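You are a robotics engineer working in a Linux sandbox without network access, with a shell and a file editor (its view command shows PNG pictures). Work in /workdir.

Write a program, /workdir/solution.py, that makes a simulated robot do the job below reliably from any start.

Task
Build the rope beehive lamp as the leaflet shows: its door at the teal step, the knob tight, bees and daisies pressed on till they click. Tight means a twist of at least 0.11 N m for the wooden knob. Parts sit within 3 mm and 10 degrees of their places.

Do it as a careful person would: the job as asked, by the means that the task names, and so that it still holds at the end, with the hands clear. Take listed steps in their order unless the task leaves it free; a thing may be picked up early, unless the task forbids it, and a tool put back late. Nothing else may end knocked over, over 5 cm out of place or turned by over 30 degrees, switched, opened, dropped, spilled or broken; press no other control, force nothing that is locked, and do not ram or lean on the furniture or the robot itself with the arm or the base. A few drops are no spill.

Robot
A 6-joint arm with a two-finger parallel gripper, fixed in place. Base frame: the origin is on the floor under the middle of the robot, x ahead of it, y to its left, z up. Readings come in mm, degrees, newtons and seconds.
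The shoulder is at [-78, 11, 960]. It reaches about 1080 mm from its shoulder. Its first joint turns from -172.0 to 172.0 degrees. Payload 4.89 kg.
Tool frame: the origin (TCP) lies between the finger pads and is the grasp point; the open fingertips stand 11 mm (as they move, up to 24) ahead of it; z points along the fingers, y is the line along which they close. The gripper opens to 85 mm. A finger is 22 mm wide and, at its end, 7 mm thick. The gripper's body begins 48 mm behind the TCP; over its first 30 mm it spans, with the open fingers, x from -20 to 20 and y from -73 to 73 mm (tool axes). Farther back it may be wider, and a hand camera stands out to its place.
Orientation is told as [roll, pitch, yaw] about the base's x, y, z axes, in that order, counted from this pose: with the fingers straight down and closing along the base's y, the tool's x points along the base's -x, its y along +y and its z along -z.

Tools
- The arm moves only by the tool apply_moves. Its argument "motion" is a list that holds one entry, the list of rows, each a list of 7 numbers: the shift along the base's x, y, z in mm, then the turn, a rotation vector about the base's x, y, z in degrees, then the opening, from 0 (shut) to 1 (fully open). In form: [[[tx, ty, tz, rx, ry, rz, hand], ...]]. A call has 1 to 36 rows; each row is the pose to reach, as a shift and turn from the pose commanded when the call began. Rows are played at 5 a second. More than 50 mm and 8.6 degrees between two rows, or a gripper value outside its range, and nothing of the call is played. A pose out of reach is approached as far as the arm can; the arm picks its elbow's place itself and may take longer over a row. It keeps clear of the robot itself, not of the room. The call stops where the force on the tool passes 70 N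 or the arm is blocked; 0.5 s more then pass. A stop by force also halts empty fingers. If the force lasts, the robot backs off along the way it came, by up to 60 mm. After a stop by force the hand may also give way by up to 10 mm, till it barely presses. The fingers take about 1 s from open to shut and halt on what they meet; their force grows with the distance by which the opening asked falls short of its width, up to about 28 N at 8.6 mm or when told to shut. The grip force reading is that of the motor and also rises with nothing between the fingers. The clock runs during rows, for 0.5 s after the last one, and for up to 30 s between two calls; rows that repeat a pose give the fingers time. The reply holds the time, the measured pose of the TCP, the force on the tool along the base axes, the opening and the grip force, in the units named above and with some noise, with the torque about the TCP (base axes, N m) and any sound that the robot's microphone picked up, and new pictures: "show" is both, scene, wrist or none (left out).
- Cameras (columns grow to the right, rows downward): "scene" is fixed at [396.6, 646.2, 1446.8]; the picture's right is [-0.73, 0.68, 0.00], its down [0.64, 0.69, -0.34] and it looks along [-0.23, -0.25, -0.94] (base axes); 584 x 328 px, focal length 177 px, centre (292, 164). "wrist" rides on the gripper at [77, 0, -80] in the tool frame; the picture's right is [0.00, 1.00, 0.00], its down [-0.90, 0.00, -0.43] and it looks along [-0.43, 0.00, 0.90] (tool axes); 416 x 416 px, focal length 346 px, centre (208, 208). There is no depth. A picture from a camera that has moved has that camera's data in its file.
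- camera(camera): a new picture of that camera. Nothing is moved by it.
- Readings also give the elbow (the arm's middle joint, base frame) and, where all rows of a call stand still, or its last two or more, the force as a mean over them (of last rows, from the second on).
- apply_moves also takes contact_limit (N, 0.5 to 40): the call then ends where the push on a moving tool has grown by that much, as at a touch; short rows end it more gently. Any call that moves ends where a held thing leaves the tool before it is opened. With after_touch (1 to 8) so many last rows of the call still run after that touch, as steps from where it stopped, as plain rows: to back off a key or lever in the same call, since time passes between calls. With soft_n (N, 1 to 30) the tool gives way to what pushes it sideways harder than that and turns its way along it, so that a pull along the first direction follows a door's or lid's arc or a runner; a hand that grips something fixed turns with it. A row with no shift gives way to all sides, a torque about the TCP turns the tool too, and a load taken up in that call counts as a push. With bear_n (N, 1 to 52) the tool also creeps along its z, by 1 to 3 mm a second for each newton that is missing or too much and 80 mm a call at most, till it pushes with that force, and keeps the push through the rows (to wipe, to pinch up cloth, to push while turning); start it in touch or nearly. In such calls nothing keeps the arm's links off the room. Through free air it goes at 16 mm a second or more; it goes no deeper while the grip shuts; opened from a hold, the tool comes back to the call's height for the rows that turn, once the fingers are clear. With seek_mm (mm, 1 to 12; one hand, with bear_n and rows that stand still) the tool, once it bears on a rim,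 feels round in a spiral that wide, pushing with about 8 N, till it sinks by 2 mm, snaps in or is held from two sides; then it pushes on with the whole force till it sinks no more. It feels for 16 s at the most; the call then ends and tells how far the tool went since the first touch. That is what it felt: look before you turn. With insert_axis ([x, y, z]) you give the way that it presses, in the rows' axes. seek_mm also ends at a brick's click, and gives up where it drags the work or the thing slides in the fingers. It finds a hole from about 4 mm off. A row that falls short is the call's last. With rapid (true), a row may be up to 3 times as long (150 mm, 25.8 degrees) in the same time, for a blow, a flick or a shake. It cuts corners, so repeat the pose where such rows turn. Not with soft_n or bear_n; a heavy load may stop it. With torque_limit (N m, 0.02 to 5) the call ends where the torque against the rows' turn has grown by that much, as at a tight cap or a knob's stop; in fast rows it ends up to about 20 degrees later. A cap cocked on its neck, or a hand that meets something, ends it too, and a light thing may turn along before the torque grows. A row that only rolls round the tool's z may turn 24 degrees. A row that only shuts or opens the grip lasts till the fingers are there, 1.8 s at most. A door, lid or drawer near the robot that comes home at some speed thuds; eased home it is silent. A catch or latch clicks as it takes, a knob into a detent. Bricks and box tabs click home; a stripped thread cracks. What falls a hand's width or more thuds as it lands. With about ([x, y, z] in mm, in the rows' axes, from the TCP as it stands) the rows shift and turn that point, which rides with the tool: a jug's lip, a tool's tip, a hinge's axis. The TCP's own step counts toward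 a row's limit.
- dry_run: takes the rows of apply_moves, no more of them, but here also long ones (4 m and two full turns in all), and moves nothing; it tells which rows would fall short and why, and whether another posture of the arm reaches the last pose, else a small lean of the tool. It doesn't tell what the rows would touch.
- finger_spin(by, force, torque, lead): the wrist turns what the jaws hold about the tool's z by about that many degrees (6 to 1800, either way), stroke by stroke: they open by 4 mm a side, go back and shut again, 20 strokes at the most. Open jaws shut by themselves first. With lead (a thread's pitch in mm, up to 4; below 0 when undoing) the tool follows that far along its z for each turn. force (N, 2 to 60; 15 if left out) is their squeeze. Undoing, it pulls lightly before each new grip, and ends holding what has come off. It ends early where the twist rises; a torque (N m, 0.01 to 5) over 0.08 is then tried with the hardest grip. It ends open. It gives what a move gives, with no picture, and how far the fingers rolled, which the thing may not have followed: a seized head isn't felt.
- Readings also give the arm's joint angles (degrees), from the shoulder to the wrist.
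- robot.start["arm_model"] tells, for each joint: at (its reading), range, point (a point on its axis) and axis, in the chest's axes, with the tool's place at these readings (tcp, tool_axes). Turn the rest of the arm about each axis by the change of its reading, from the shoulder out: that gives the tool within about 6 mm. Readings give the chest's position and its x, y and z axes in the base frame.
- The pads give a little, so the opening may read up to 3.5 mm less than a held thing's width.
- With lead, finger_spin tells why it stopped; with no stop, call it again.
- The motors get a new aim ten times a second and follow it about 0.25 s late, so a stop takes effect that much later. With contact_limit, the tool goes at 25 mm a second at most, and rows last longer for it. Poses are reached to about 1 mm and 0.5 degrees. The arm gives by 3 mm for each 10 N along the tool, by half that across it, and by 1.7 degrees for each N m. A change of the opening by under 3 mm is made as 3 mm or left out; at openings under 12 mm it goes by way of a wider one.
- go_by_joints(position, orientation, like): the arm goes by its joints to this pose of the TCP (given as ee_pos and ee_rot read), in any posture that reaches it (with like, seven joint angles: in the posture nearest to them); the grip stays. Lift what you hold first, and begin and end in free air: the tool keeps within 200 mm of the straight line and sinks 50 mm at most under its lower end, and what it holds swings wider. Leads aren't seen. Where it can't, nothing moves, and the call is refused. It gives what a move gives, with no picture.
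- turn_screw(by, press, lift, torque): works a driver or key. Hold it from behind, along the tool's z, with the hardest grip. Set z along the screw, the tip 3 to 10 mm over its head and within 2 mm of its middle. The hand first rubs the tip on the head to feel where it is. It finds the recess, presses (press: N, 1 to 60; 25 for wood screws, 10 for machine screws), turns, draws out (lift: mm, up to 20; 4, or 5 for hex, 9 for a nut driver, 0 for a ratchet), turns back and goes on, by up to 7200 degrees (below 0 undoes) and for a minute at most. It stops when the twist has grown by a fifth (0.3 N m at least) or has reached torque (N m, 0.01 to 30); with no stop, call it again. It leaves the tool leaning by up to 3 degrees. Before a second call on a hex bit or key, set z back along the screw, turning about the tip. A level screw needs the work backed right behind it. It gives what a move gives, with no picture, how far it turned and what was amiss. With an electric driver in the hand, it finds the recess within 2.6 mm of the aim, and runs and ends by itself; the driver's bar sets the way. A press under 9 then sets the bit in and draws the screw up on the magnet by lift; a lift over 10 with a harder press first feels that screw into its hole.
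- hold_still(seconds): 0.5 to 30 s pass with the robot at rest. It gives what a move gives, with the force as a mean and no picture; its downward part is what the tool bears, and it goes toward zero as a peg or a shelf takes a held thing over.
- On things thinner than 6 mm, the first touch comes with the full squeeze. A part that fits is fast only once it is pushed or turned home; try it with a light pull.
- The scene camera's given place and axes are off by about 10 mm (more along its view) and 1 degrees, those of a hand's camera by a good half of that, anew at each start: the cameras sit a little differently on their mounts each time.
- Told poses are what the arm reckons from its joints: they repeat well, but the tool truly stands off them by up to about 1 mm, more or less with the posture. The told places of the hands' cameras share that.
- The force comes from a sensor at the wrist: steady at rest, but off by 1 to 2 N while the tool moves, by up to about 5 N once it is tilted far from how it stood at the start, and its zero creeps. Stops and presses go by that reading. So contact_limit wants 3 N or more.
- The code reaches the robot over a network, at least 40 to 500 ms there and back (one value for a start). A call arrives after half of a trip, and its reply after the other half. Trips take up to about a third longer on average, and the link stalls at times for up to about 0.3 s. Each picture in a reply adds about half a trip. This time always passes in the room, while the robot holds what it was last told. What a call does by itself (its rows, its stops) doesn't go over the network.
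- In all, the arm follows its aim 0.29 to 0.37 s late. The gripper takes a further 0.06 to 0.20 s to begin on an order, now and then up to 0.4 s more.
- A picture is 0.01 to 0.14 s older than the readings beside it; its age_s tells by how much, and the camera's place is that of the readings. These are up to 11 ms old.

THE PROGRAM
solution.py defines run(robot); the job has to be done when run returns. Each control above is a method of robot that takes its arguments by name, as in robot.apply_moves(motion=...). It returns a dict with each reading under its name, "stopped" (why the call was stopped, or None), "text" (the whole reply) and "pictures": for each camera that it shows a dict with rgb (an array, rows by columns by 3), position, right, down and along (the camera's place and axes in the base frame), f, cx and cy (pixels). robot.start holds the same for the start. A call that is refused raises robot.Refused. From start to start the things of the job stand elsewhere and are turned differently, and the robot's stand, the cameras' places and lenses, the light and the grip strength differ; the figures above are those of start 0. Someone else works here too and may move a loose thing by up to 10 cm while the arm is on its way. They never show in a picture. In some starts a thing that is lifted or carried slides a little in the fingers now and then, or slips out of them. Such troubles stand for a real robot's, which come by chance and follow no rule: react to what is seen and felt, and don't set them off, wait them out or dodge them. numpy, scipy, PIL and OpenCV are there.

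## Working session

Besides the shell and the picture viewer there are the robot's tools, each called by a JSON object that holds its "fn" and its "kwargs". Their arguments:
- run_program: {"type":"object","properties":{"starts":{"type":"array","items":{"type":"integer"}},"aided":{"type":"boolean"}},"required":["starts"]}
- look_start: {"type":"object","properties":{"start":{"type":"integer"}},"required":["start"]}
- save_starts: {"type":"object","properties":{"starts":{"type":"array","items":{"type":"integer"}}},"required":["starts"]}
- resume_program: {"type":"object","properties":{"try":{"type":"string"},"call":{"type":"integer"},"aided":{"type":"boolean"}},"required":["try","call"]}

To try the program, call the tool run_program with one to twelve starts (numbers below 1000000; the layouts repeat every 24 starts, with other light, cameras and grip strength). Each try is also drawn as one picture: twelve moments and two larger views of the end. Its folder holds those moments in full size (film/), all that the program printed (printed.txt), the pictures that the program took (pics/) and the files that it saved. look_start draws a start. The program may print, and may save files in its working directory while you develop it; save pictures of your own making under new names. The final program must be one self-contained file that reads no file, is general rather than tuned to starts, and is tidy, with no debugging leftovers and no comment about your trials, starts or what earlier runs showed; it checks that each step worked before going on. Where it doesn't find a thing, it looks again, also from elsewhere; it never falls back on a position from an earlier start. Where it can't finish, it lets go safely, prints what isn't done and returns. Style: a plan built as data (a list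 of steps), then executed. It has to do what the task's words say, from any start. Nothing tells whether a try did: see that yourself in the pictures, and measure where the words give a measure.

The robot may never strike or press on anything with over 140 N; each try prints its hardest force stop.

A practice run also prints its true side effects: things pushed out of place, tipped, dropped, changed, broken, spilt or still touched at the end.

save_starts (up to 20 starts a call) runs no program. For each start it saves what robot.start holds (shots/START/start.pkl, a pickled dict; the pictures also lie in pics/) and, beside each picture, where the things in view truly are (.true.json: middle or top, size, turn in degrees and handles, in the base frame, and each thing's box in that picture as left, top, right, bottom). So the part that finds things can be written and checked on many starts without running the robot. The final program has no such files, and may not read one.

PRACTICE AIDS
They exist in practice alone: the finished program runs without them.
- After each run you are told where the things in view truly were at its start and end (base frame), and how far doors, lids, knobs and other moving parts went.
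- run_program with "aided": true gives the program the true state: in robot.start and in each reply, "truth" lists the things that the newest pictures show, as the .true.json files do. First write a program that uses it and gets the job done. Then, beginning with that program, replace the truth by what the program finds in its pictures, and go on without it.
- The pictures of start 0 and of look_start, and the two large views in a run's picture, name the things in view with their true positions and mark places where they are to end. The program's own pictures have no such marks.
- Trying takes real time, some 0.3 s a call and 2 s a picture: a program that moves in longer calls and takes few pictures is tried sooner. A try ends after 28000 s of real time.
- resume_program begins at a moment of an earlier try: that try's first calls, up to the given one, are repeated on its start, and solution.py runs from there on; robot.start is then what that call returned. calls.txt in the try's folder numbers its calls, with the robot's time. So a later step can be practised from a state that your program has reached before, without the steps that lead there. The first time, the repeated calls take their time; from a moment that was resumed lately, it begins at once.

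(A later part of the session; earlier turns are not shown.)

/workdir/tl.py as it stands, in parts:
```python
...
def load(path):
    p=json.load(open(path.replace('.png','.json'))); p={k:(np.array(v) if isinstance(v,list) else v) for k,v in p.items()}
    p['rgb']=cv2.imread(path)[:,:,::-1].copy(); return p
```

{"fn": "run_program", "kwargs": {"starts": [0]}}

```text
start 0: the program ran to its end; ended at 29 s after 12 calls; force stops 0; side effects: none; picture: runs/004_start0/film.png
truly, at the start (base frame, mm): wood slice base middle [433.0, 716.0, 815.0], turned -45.0 degrees; battery tea light middle [557.0, 525.0, 756.0], turned 34.0 degrees; battery tea light middle [54.0, 735.0, 756.0], turned 13.0 degrees; door rope coil middle [128.0, 819.0, 748.0], turned -36.0 degrees; door rope coil middle [626.0, 339.0, 748.0], turned -67.0 degrees; wide rope coil middle [218.0, 960.0, 748.0], turned -25.0 degrees; broad rope coil middle [797.0, 633.0, 748.0], turned 10.0 degrees; middle rope coil middle [305.0, 839.0, 748.0], turned -41.0 degrees; narrow rope coil middle [610.0, 624.0, 748.0], turned -35.0 degrees; top rope coil middle [220.0, 672.0, 748.0], turned 16.0 degrees; wooden knob middle [507.0, 590.0, 753.0], turned -125.0 degrees; resin bee middle [445.0, 531.0, 747.0], turned -146.0 degrees; resin bee middle [371.0, 558.0, 747.0], turned -173.0 degrees; resin bee middle [522.0, 443.0, 747.0], turned -111.0 degrees; wooden daisy middle [283.0, 590.0, 747.0], turned 12.0 degrees; wooden daisy middle [462.0, 470.0, 747.0], turned -179.0 degrees
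truly, at the end (base frame, mm): wood slice base middle [433.0, 716.0, 815.0], turned -45.0 degrees; battery tea light middle [54.0, 735.0, 756.0], turned 13.0 degrees; door rope coil middle [128.0, 819.0, 748.0], turned -36.0 degrees; door rope coil middle [626.0, 339.0, 748.0], turned -67.0 degrees; wide rope coil middle [218.0, 960.0, 748.0], turned -25.0 degrees; broad rope coil middle [797.0, 633.0, 748.0], turned 10.0 degrees; middle rope coil middle [305.0, 839.0, 748.0], turned -41.0 degrees; narrow rope coil middle [610.0, 624.0, 748.0], turned -35.0 degrees; top rope coil middle [220.0, 672.0, 748.0], turned 16.0 degrees; wooden knob middle [507.0, 590.0, 753.0], turned -125.0 degrees; resin bee middle [445.0, 531.0, 747.0], turned -146.0 degrees; resin bee middle [371.0, 558.0, 747.0], turned -173.0 degrees; wooden daisy middle [283.0, 590.0, 747.0], turned 12.0 degrees; wooden daisy middle [462.0, 470.0, 747.0], turned -179.0 degrees; leaflet middle [592.0, 874.0, 873.0], turned -45.0 degrees
0
joint angles: [62.3, 57.3, 0.0, 42.2, 133.3, 99.8, 14.4]
elbow: [220.0, 320.1, 1190.1]
joints allow a turn about the tool's z of: [160.0, -190.0]
chest position: [-0.1, -0.1, 959.9]
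chest axes: [[1.0, 0.0001, 0.0], [-0.0001, 1.0, 0.0], [0.0, 0.0, 1.0]]
t: 19.4
ee_pos: [501.9, 815.7, 983.3]
ee_rot: [0.2, -35.1, 44.9]
contact_force: [-0.2, 0.0, 1.0]
mean force: [-0.05, -0.59, 0.9]
wrist_torque: [-0.07, 0.05, -0.06]
opening: 85.2
finger_force: 0.0
joint angles: [54.7, 49.9, 0.0, 56.3, 141.0, 95.4, 8.0]
elbow: [242.0, 268.9, 1233.9]
joints allow a turn about the tool's z of: [160.0, -180.0]
chest position: [-0.1, -0.1, 959.9]
chest axes: [[1.0, -0.0001, 0.0], [0.0001, 1.0, 0.0], [0.0, 0.0, 1.0]]
t: 21.4
ee_pos: [579.1, 737.9, 983.0]
ee_rot: [0.2, -35.1, 44.9]
contact_force: [-0.2, 0.3, 1.2]
mean force: [-0.04, -0.51, 0.75]
wrist_torque: [-0.12, 0.05, -0.08]
opening: 85.2
finger_force: 0.0
joint angles: [46.5, 45.5, 0.0, 64.5, 145.1, 90.8, 1.3]
elbow: [264.0, 224.9, 1257.8]
joints allow a turn about the tool's z of: [170.0, -170.0]
chest position: [-0.1, -0.1, 959.9]
chest axes: [[1.0, -0.0001, 0.0], [0.0001, 1.0, 0.0], [0.0, 0.0, 1.0]]
t: 23.4
ee_pos: [656.9, 660.4, 983.1]
ee_rot: [0.2, -35.1, 45.0]
contact_force: [-0.3, -0.2, 1.0]
mean force: [-0.22, -0.68, 0.84]
wrist_torque: [-0.04, 0.02, -0.05]
opening: 85.2
finger_force: 0.1
joint angles: [38.1, 43.5, 0.0, 68.0, 146.5, 85.9, -5.6]
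elbow: [286.2, 185.9, 1268.0]
joints allow a turn about the tool's z of: [180.0, -170.0]
chest position: [-0.1, -0.1, 959.9]
chest axes: [[1.0, -0.0001, 0.0], [0.0001, 1.0, 0.0], [0.0, 0.0, 1.0]]
t: 26.4
ee_pos: [445.4, 837.8, 921.9]
ee_rot: [0.3, -15.4, 44.7]
contact_force: [0.2, -0.8, 0.9]
mean force: [-0.18, -0.57, 0.77]
wrist_torque: [0.07, 0.04, 0.0]
opening: 85.2
finger_force: 0.1
joint angles: [57.8, 59.4, 0.0, 37.6, 112.0, 93.2, 12.6]
elbow: [249.1, 312.9, 1177.0]
joints allow a turn about the tool's z of: [160.0, -180.0]
chest position: [-0.1, -0.1, 959.9]
chest axes: [[1.0, 0.0001, 0.0], [-0.0001, 1.0, 0.0], [0.0, 0.0, 1.0]]
t: 29.1
ee_pos: [601.5, 682.6, 922.3]
ee_rot: [0.3, -15.4, 44.7]
contact_force: [-0.5, -0.4, 1.1]
mean force: [0.01, -0.66, 0.73]
wrist_torque: [0.01, -0.04, -0.04]
opening: 85.2
finger_force: 0.0
joint angles: [42.5, 49.4, 0.0, 56.5, 121.3, 89.1, -2.2]
elbow: [293.0, 222.8, 1237.0]
joints allow a turn about the tool's z of: [170.0, -170.0]
chest position: [-0.1, -0.1, 959.9]
chest axes: [[1.0, -0.0001, 0.0], [0.0001, 1.0, 0.0], [0.0, 0.0, 1.0]]
```

```bash
cd /workdir; ls runs/004_start0 runs/004_start0/pics; python3 -c "
import cv2,numpy as np,glob
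fs=sorted(glob.glob('runs/004_start0/pics/*wrist.png'));print(fs)
ims=[cv2.imread(f) for f in fs][-12:]
cv2.imwrite('m.png',np.vstack([np.hstack(ims[r*4:r*4+4]) for r in range(3)]))
"
```

```text
runs/004_start0:
calls.txt
film
film.png
pics
printed.txt
solution.py

runs/004_start0/pics:
000_scene.json
000_scene.png
000_wrist.json
000_wrist.png
001_wrist.json
001_wrist.png
002_wrist.json
002_wrist.png
004_wrist.json
004_wrist.png
005_wrist.json
005_wrist.png
006_wrist.json
006_wrist.png
008_wrist.json
008_wrist.png
009_wrist.json
009_wrist.png
011_wrist.json
011_wrist.png
012_wrist.json
012_wrist.png
013_wrist.json
013_wrist.png
015_wrist.json
015_wrist.png
016_wrist.json
016_wrist.png
['runs/004_start0/pics/000_wrist.png', 'runs/004_start0/pics/001_wrist.png', 'runs/004_start0/pics/002_wrist.png', 'runs/004_start0/pics/004_wrist.png', 'runs/004_start0/pics/005_wrist.png', 'runs/004_start0/pics/006_wrist.png', 'runs/004_start0/pics/008_wrist.png', 'runs/004_start0/pics/009_wrist.png', 'runs/004_start0/pics/011_wrist.png', 'runs/004_start0/pics/012_wrist.png', 'runs/004_start0/pics/013_wrist.png', 'runs/004_start0/pics/015_wrist.png', 'runs/004_start0/pics/016_wrist.png']
```

View /workdir/m.png

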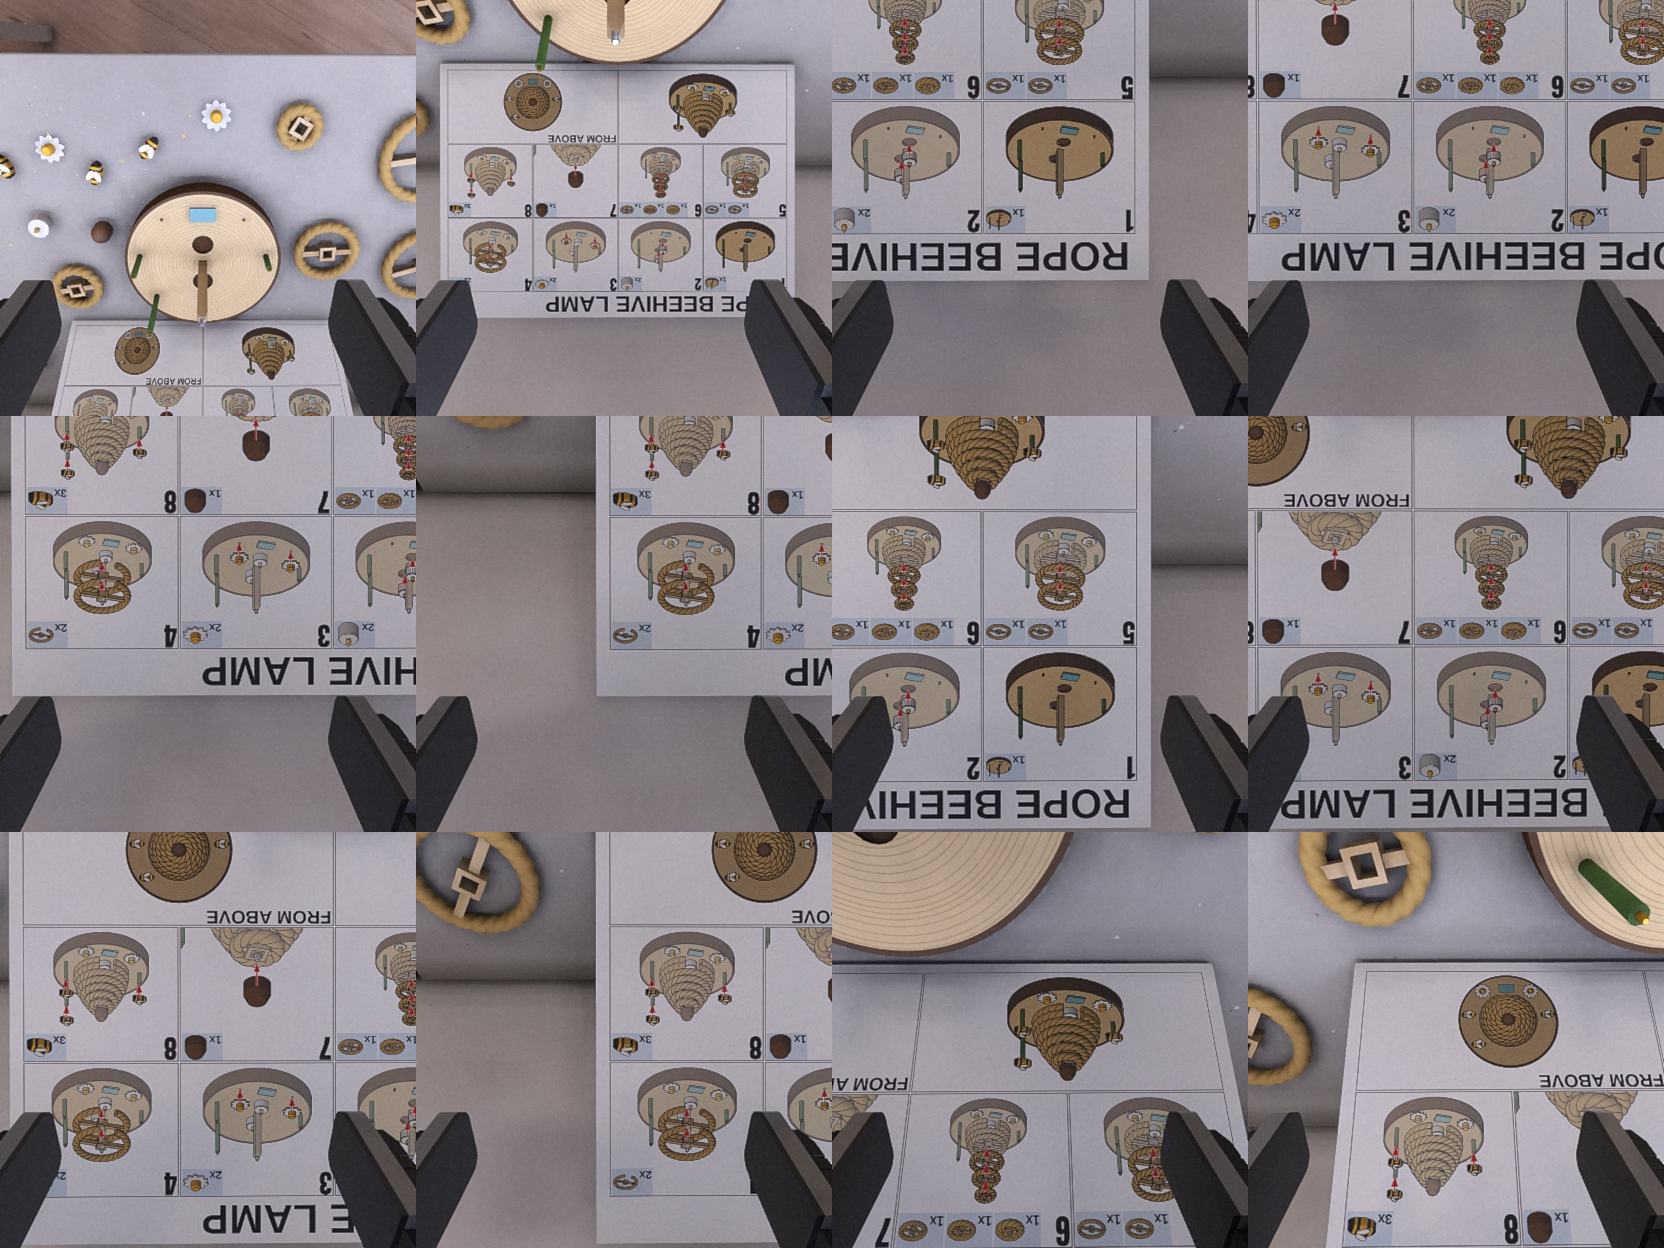

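View /workdir/runs/004_start0/film.png

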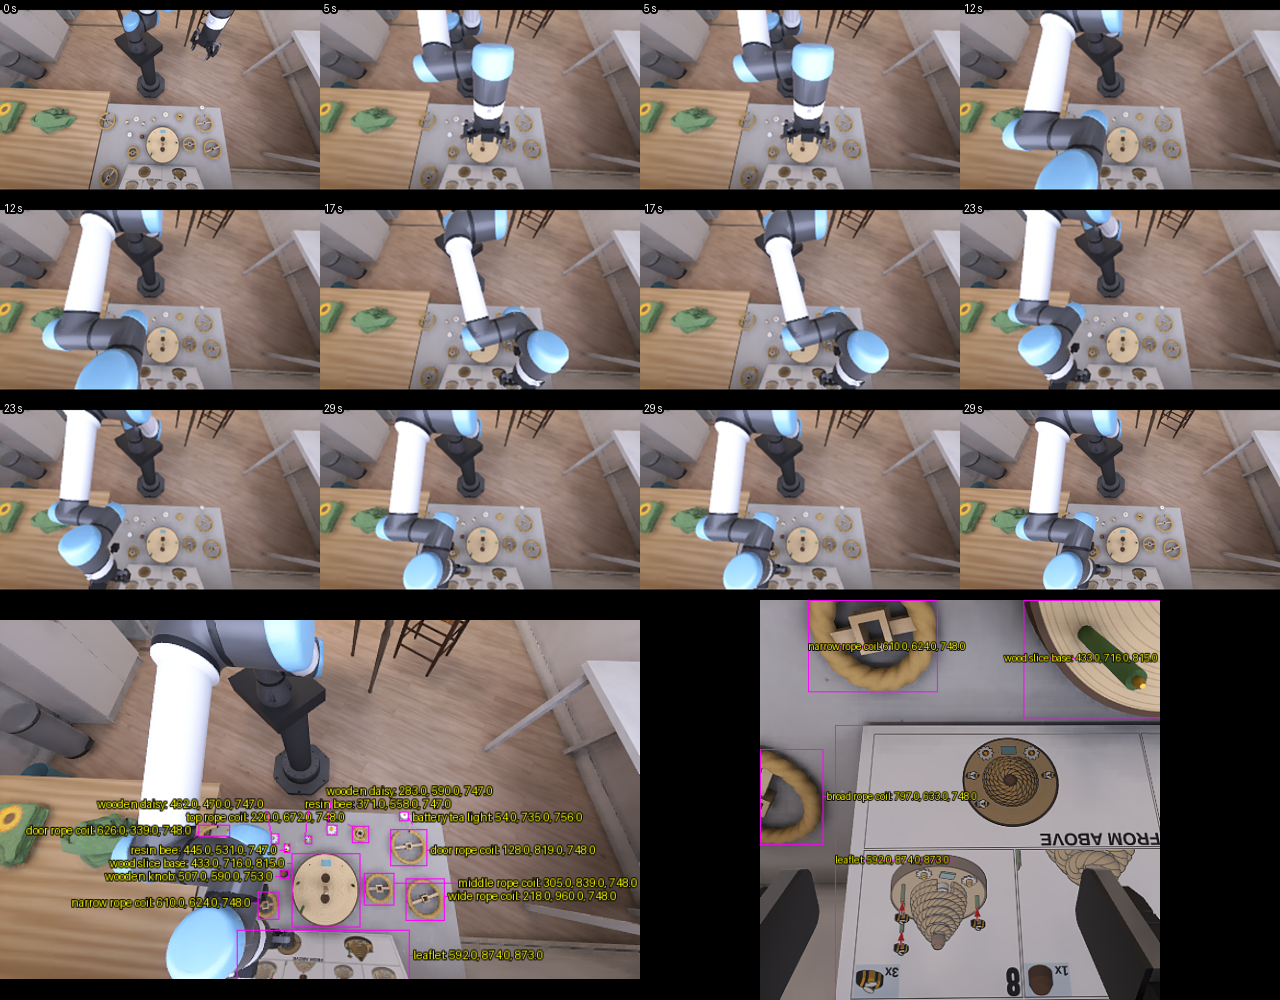

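```bash
cd /workdir; python3 -c "
import cv2,numpy as np,glob
def g(n,y0,y1,x0,x1,s):
    return cv2.resize(cv2.imread(f'runs/004_start0/pics/{n:03d}_wrist.png')[y0:y1,x0:x1][::-1,::-1],None,fx=s,fy=s,interpolation=cv2.INTER_CUBIC)
a=np.hstack([g(4,0,240,0,320,2.6),g(6,0,240,0,320,2.6)])
b=np.hstack([g(9,0,240,0,320,2.6),g(12,0,240,0,320,2.6)])
cv2.imwrite('m.png',np.vstack([a,b]))
cv2.imwrite('m0.png',np.hstack([g(15,130,260,160,310,6),g(16,130,260,190,340,6)]))
"
```

```text
(no output)
```

View /workdir/m.png

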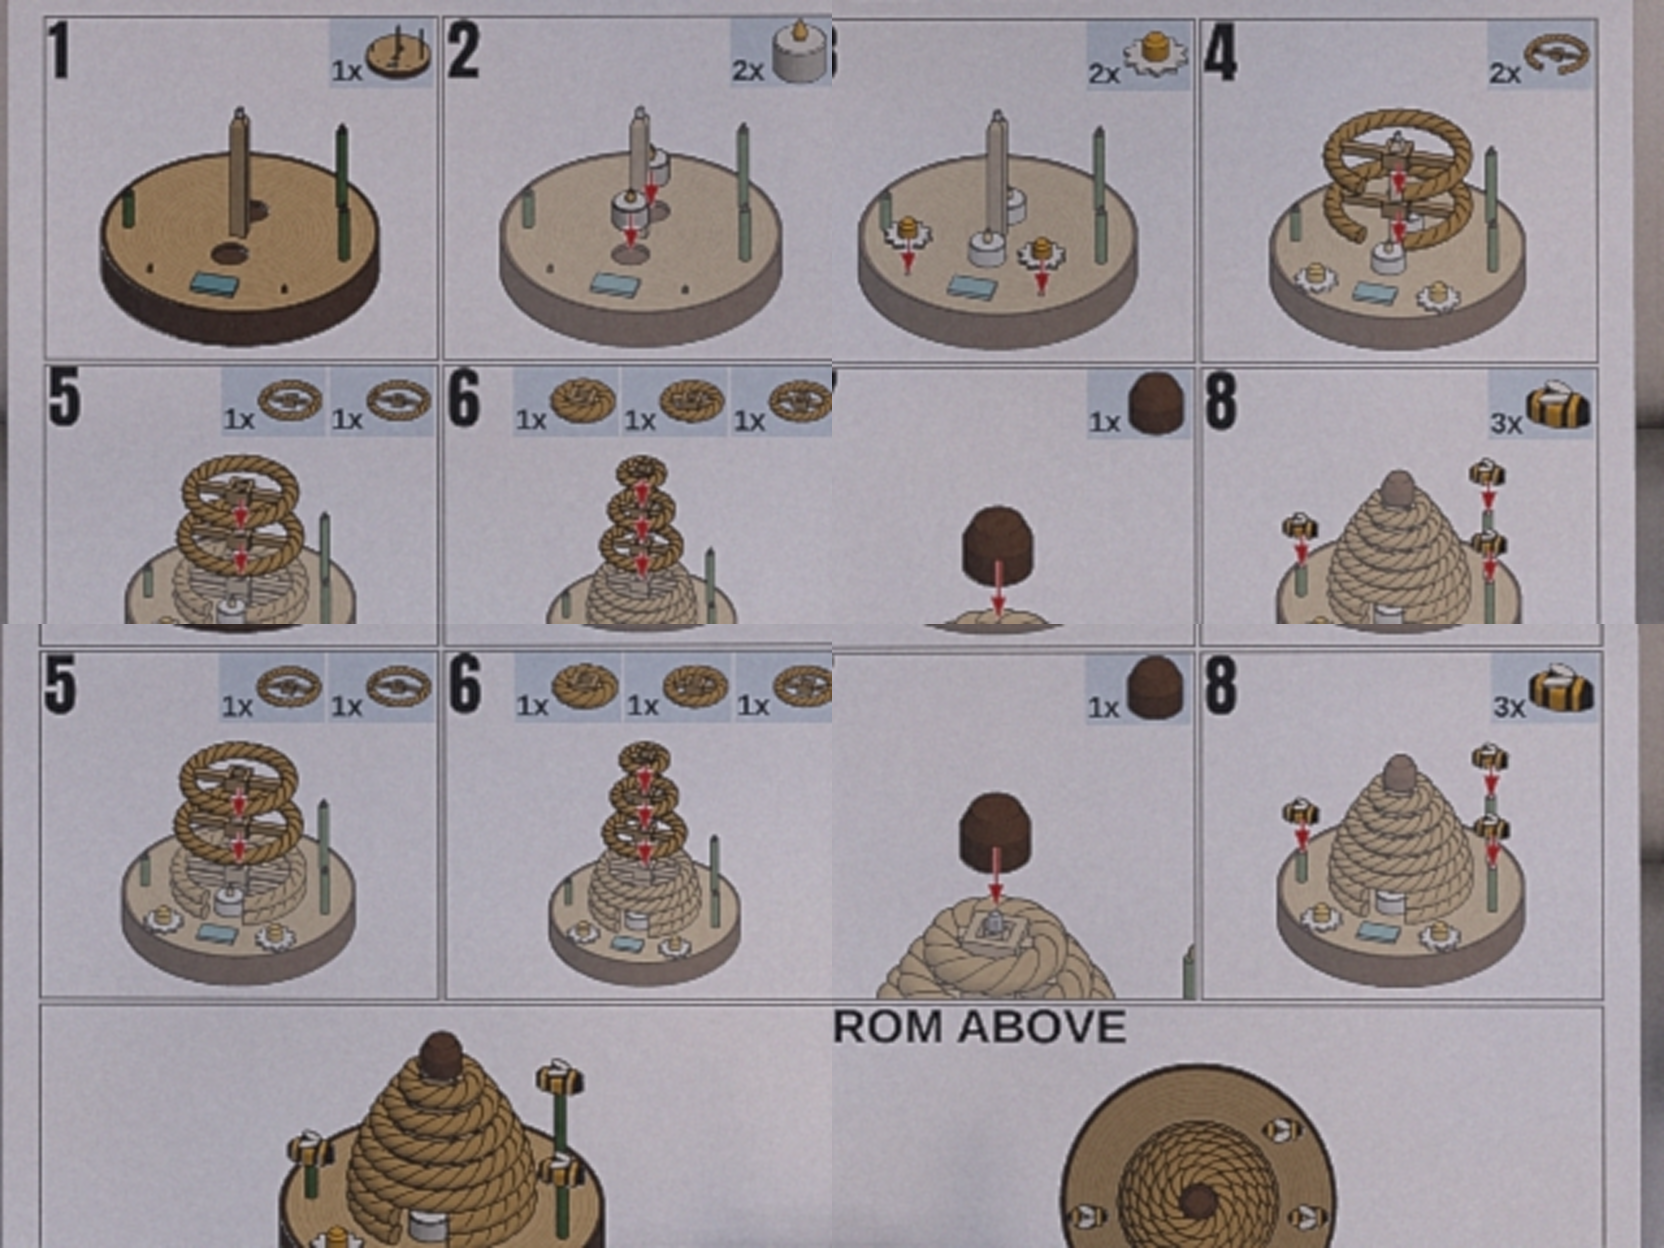

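View /workdir/m0.png

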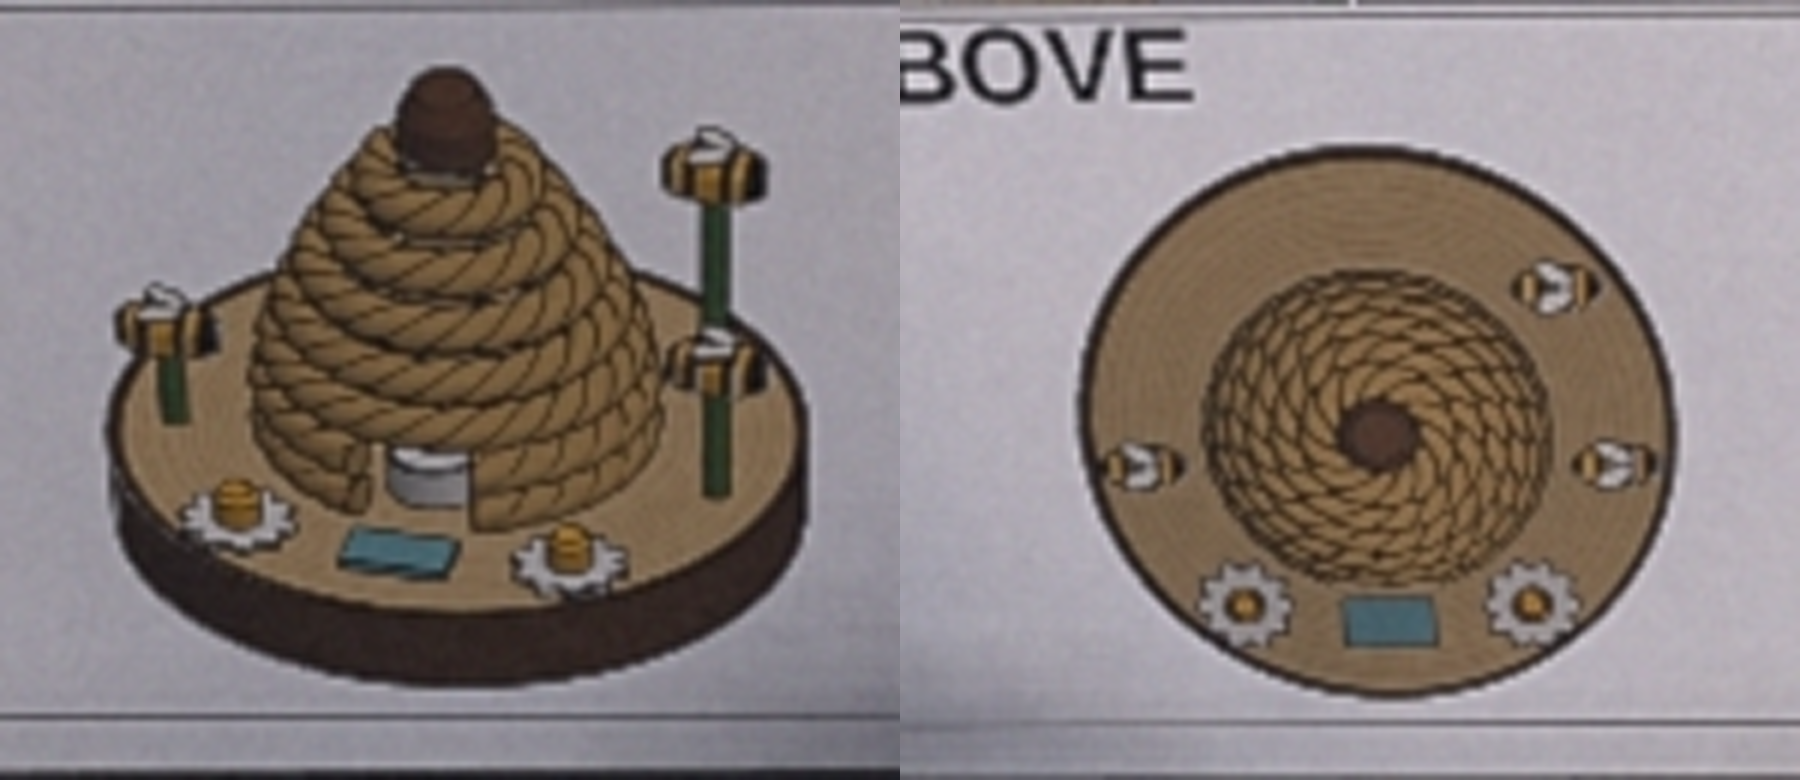

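```bash
cd /workdir; mkdir -p dev; cat > dev/base0.py <<'EOF'
import numpy as np, pickle
from scipy.spatial.transform import Rotation as Rot
R0=np.diag([-1.,1.,-1.])
def RZ(a): return Rot.from_euler('z',a,degrees=True).as_matrix()
class A:
    def __init__(s,robot):
        s.r=robot; s.log=[]; s.take(robot.start,'start')
    def take(s,r,tag=''):
        s.last=r
        s.p=np.array(r['ee_pos'],float)
        s.R=Rot.from_euler('xyz',r['ee_rot'],degrees=True).as_matrix()@R0
        s.log.append((tag,dict(r))); return r
    def go(s,p,R=None,g=1.0,show='wrist',tag='',step=45,hold=2,**kw):
        p=np.array(p,float); R=s.R if R is None else R
        d=p-s.p; rv=Rot.from_matrix(R@s.R.T).as_rotvec(degrees=True)
        n=int(max(1,np.ceil(np.linalg.norm(d)/step),np.ceil(np.linalg.norm(rv)/8)))
        rows=[[*(d*k/n),*(rv*k/n),g] for k in range(1,n+1)]
        rows+= [rows[-1]]*hold
        r=s.r.apply_moves(motion=[[[float(x) for x in w] for w in rows]],show=show,**kw)
        s.take(r,tag)
        r['err']=(s.p-p, Rot.from_matrix(s.R@R.T).as_rotvec(degrees=True)); s.log[-1][1]['err']=r['err']
        return r
    def look(s,X,az,tilt,dist,**kw):
        R=tool(az,tilt); al=R@np.array([-.4318,0,.9019])
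        return s.go(cam_to_tcp(np.array(X)-al*dist,R),R,**kw)
    def save(s): pickle.dump(s.log,open('log.pkl','wb'))
def tool(az,tilt=0,roll=0):
    return RZ(az)@Rot.from_euler('y',-tilt,degrees=True).as_matrix()@Rot.from_euler('x',roll,degrees=True).as_matrix()@R0
def cam_to_tcp(c,R): return np.array(c)-R@np.array([77,0,-80.])
EOF
cat > dev/e1.py <<'EOF'
def run(robot):
    a=A(robot)
    b=np.array([433,716,770.]); f=np.array([.7071,.7071,0]); l=np.array([-.7071,.7071,0]); z=np.array([0,0,1.])
    a.go(b-f*200+z*300,tool(45),show='none')
    for az,tilt,d in ((45,0,330),(90,0,330),(135,0,330),(135,-25,300),(45,-25,300),(-45,-25,300),(-45,0,330),(0,0,330),(0,20,330),(45,30,330),(90,20,330)):
        a.look(b,az,tilt,d,tag='base')
    a.go(b-f*200+z*250,tool(45),show='none')
    for nm,X in (('light',(557,525,756)),('knob',(507,590,753)),('bee',(371,558,747)),('daisy',(283,590,747)),('top',(220,672,748)),('door',(128,819,748))):
        d=190 if nm=='door' else 135
        a.look(X,45,-25,d+10,tag=nm)
        a.look(X,45,0,d,tag=nm)
        a.look(X,45,35,d+30,tag=nm)
        a.go(a.p+z*60,show='none')
    a.save()
EOF
cat dev/base0.py dev/e1.py > solution.py
```

```text
(no output)
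```

{"fn": "run_program", "kwargs": {"starts": [0], "aided": true}}

```text
start 0: the program ran to its end; ended at 88 s after 37 calls; force stops 0; side effects: none; picture: runs/005_start0/film.png
truly, at the start (base frame, mm): wood slice base middle [433.0, 716.0, 815.0], turned -45.0 degrees; battery tea light middle [557.0, 525.0, 756.0], turned 34.0 degrees; battery tea light middle [54.0, 735.0, 756.0], turned 13.0 degrees; door rope coil middle [128.0, 819.0, 748.0], turned -36.0 degrees; door rope coil middle [626.0, 339.0, 748.0], turned -67.0 degrees; wide rope coil middle [218.0, 960.0, 748.0], turned -25.0 degrees; broad rope coil middle [797.0, 633.0, 748.0], turned 10.0 degrees; middle rope coil middle [305.0, 839.0, 748.0], turned -41.0 degrees; narrow rope coil middle [610.0, 624.0, 748.0], turned -35.0 degrees; top rope coil middle [220.0, 672.0, 748.0], turned 16.0 degrees; wooden knob middle [507.0, 590.0, 753.0], turned -125.0 degrees; resin bee middle [445.0, 531.0, 747.0], turned -146.0 degrees; resin bee middle [371.0, 558.0, 747.0], turned -173.0 degrees; resin bee middle [522.0, 443.0, 747.0], turned -111.0 degrees; wooden daisy middle [283.0, 590.0, 747.0], turned 12.0 degrees; wooden daisy middle [462.0, 470.0, 747.0], turned -179.0 degrees
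truly, at the end (base frame, mm): wood slice base middle [424.0, 714.0, 815.0], turned -50.0 degrees; battery tea light middle [557.0, 525.0, 756.0], turned 34.0 degrees; battery tea light middle [54.0, 735.0, 756.0], turned 13.0 degrees; door rope coil middle [128.0, 819.0, 748.0], turned -36.0 degrees; door rope coil middle [626.0, 339.0, 748.0], turned -67.0 degrees; wide rope coil middle [218.0, 960.0, 748.0], turned -25.0 degrees; broad rope coil middle [797.0, 633.0, 748.0], turned 10.0 degrees; middle rope coil middle [305.0, 839.0, 748.0], turned -41.0 degrees; narrow rope coil middle [610.0, 624.0, 748.0], turned -35.0 degrees; top rope coil middle [220.0, 672.0, 748.0], turned 16.0 degrees; wooden knob middle [507.0, 590.0, 753.0], turned -125.0 degrees; resin bee middle [445.0, 531.0, 747.0], turned -146.0 degrees; resin bee middle [371.0, 558.0, 747.0], turned -173.0 degrees; resin bee middle [522.0, 443.0, 747.0], turned -111.0 degrees; wooden daisy middle [283.0, 590.0, 747.0], turned 12.0 degrees; wooden daisy middle [462.0, 470.0, 747.0], turned -179.0 degrees
```

```bash
cd /workdir; ls runs/005_start0; python3 -c "
import pickle,numpy as np,cv2
np.set_printoptions(precision=2,suppress=True)
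L=pickle.load(open('runs/005_start0/log.pkl','rb'))
print(L[2][1].keys()); print(L[2][1]['truth'].__class__)
ims=[]
for t,r in L:
    T=r.get('truth') or []
    b=[(x['centre'],x['yaw']) for x in T if 'base' in x['name']]
    print(t,r['t'],r['ee_pos'],r.get('err',[0,0])[0],r.get('err',[0,0])[1],r['contact_force'],r['stopped'],b[:1])
    if t not in('','start'): ims.append(r['pictures']['wrist']['rgb'][:,:,::-1])
cv2.imwrite('m.png',np.vstack([np.hstack((ims[:11]+[ims[0]*0])[r*4:r*4+4]) for r in range(3)]))
ims=ims[11:]
cv2.imwrite('m0.png',np.vstack([np.hstack([cv2.resize(i[108:308,108:308],None,fx=1.6,fy=1.6,interpolation=cv2.INTER_CUBIC) for i in ims[r:15:3]]) for r in range(3)]))
print(L[2][1]['truth'][:2])
"
```

```text
calls.txt
film
film.png
log.pkl
pics
printed.txt
solution.py
dict_keys(['stopped', 'text', 't', 'ee_pos', 'ee_rot', 'contact_force', 'mean force', 'wrist_torque', 'opening', 'finger_force', 'joint angles', 'elbow', "joints allow a turn about the tool's z of", 'chest position', 'chest axes', 'truth', 'pictures', 'err'])
<class 'list'>
start 0.0 [-35.0, 501.0, 1036.2] 0 0 [0.0, 0.0, 0.0] None [([433.0, 716.0, 815.0], -45.0)]
 2.8 [291.7, 575.0, 1070.2] [0.12 0.42 0.2 ] [ 0.    0.14 -0.  ] [-0.3, -0.3, -0.1] None [([433.0, 716.0, 815.0], -45.0)]
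base 4.9 [386.6, 669.4, 987.0] [-0.09 -0.29 -0.63] [ 0.07 -0.07 -0.  ] [0.1, -0.4, 0.6] None [([433.0, 716.0, 815.0], -45.0)]
base 7.5 [433.4, 651.1, 988.3] [0.4  0.59 0.67] [ 0.   0.  -0.1] [-0.5, -0.1, -0.3] None [([433.0, 716.0, 815.0], -45.0)]
base 10.1 [478.9, 669.6, 987.0] [-0.41 -0.09 -0.63] [-0.14 -0.    0.1 ] [-0.2, -0.2, 0.1] None [([433.0, 716.0, 815.0], -45.0)]
base 12.4 [409.2, 738.8, 965.3] [-0.52 -0.48  0.38] [ 0.19 -0.19 -0.07] [-0.5, -0.9, -0.6] None [([433.0, 716.0, 815.0], -45.0)]
base 14.1 [419.5, 737.9, 964.9] [-36.78  -1.38  -0.02] [ 0.25 -0.43 71.37] [-0.7, -0.9, -0.7] None [([433.0, 716.0, 815.0], -45.0)]
base 15.3 [419.0, 735.7, 964.4] [-37.28  42.98  -0.52] [ -0.31  -0.9  159.55] [-0.4, -0.2, -0.7] None [([433.0, 716.0, 815.0], -45.0)]
base 16.6 [417.3, 735.0, 964.5] [ 30.61 -27.31 -23.13] [-19.89  26.99 152.55] [0.0, -0.7, -1.1] None [([433.0, 716.0, 815.0], -45.0)]
base 21.0 [368.0, 716.3, 987.2] [ 0.49  0.3  -0.43] [-0.2  0.  -0.1] [0.0, -0.2, -0.2] None [([433.0, 716.0, 815.0], -45.0)]
base 23.0 [296.9, 715.6, 952.6] [-0.12 -0.4   0.5 ] [0.38 0.2  0.04] [0.4, -0.4, 0.2] None [([433.0, 716.0, 815.0], -45.0)]
base 25.6 [315.5, 598.7, 925.9] [-0.45 -0.25  0.18] [ 0.28 -0.28 -0.2 ] [0.4, -0.2, 0.9] None [([433.0, 716.0, 815.0], -45.0)]
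base 28.3 [433.2, 580.5, 951.4] [ 0.2   0.48 -0.7 ] [-0.1  0.  -0.1] [0.2, 0.3, 0.5] None [([433.0, 716.0, 815.0], -45.0)]
 31.1 [291.9, 574.5, 1020.3] [ 0.32 -0.08  0.3 ] [-0.14 -0.14  0.3 ] [0.5, -0.4, -0.3] None [([433.0, 716.0, 815.0], -45.0)]
light 34.2 [581.0, 549.1, 795.4] [-0.39 -0.29 -0.54] [0.06 0.06 0.06] [0.1, 0.1, -0.7] None [([433.0, 716.0, 815.0], -45.0)]
light 36.5 [570.9, 538.6, 798.8] [0.67 0.37 1.04] [ 0.14  0.14 -0.2 ] [0.3, -0.2, 0.2] None [([433.0, 716.0, 815.0], -45.0)]
light 38.9 [531.7, 500.8, 815.0] [-0.72  0.38 -0.67] [-0.17 -0.17 -0.17] [0.4, -0.2, 1.0] None [([433.0, 716.0, 815.0], -45.0)]
 40.8 [531.9, 500.7, 874.8] [ 0.2 -0.1 -0.2] [0. 0. 0.] [-0.4, -0.7, 1.0] None [([433.0, 716.0, 815.0], -45.0)]
knob 43.7 [532.4, 614.1, 793.6] [ 1.01 -0.29  0.66] [ 0.12  0.26 -0.33] [3.3, 0.2, 0.6] None [([433.0, 717.0, 815.0], -45.0)]
knob 46.0 [519.7, 603.4, 794.3] [-0.53  0.17 -0.46] [0.07 0.07 0.1 ] [1.7, 0.8, 1.0] None [([424.0, 714.0, 815.0], -50.0)]
knob 48.4 [481.6, 565.1, 812.8] [-0.82 -0.32  0.13] [-0.16 -0.3  -0.03] [0.0, -0.7, 0.8] None [([424.0, 714.0, 815.0], -50.0)]
 50.2 [481.7, 565.1, 872.4] [ 0.1  0.  -0.4] [-0.07  0.07 -0.  ] [0.2, -0.5, 0.7] None [([424.0, 714.0, 815.0], -50.0)]
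bee 53.1 [395.9, 582.2, 786.8] [ 0.51 -0.19 -0.14] [-0.13  0.01  0.14] [0.5, 0.5, -0.9] None [([424.0, 714.0, 815.0], -50.0)]
bee 55.3 [384.0, 571.5, 789.1] [-0.23  0.27  0.34] [ 0.28 -0.   -0.1 ] [-0.1, 0.3, 0.1] None [([424.0, 714.0, 815.0], -50.0)]
bee 57.8 [346.2, 533.4, 806.7] [-0.22 -0.02  0.03] [-0.2   0.08 -0.06] [0.4, -0.1, 0.8] None [([424.0, 714.0, 815.0], -50.0)]
 59.6 [346.0, 533.4, 866.5] [-0.2  0.  -0.2] [0. 0. 0.] [0.0, -0.3, 0.9] None [([424.0, 714.0, 815.0], -50.0)]
daisy 62.5 [308.1, 614.1, 787.4] [ 0.71 -0.29  0.46] [ 0.28 -0.15 -0.04] [0.1, -0.1, -1.0] None [([424.0, 714.0, 815.0], -50.0)]
daisy 64.7 [296.6, 603.2, 788.6] [ 0.37 -0.03 -0.16] [-0.07  0.07 -0.  ] [-0.1, -0.1, -0.1] None [([424.0, 714.0, 815.0], -50.0)]
daisy 67.2 [257.8, 565.4, 806.9] [-0.62 -0.02  0.23] [-0.26  0.03 -0.01] [0.2, -0.5, 0.6] None [([424.0, 714.0, 815.0], -50.0)]
 69.0 [258.0, 565.8, 867.1] [0.2 0.4 0.2] [0. 0. 0.] [-0.7, -0.2, 0.9] None [([424.0, 714.0, 815.0], -50.0)]
top 71.9 [244.3, 695.9, 787.7] [-0.09 -0.49 -0.24] [ 0.26  0.12 -0.03] [0.3, 0.0, -1.2] None [([424.0, 714.0, 815.0], -50.0)]
top 74.1 [233.3, 685.5, 789.7] [ 0.07  0.27 -0.06] [-0.14 -0.14 -0.1 ] [-0.3, 0.0, 0.0] None [([424.0, 714.0, 815.0], -50.0)]
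top 76.5 [194.8, 647.1, 807.8] [-0.62 -0.32  0.13] [0.12 0.12 0.11] [0.1, 0.0, 1.1] None [([424.0, 714.0, 815.0], -50.0)]
 78.3 [195.1, 647.1, 867.6] [ 0.3  0.  -0.2] [-0.06 -0.06 -0.06] [-0.3, -0.3, 0.8] None [([424.0, 714.0, 815.0], -50.0)]
door 81.0 [154.2, 832.4, 843.9] [  2.2  -10.6    0.97] [ 2.54 -2.41 -0.04] [0.6, -0.2, -1.4] None [([424.0, 714.0, 815.0], -50.0)]
door 83.1 [124.1, 814.9, 839.4] [-0.33 -0.53  0.04] [-0.14  0.28 -0.  ] [0.4, 0.2, -0.3] None [([424.0, 714.0, 815.0], -50.0)]
door 85.5 [69.4, 760.8, 834.7] [-0.15  0.25  0.02] [ 0.27 -0.16 -0.24] [-0.2, -0.1, 1.0] None [([424.0, 714.0, 815.0], -50.0)]
 87.4 [69.7, 760.9, 894.6] [ 0.3  0.1 -0.1] [0. 0. 0.] [0.0, -0.3, 0.6] None [([424.0, 714.0, 815.0], -50.0)]
[{'name': 'wood slice base', 'centre': [433.0, 716.0, 815.0], 'size': [216.0, 216.0, 149.0], 'yaw': -45.0, 'tilt': 0, 'foot_top_z': [740.0, 889.0]}, {'name': 'battery tea light', 'centre': [557.0, 525.0, 756.0], 'size': [28.0, 28.0, 32.0], 'yaw': 34.0, 'tilt': 0, 'foot_top_z': [740.0, 772.0]}]
```

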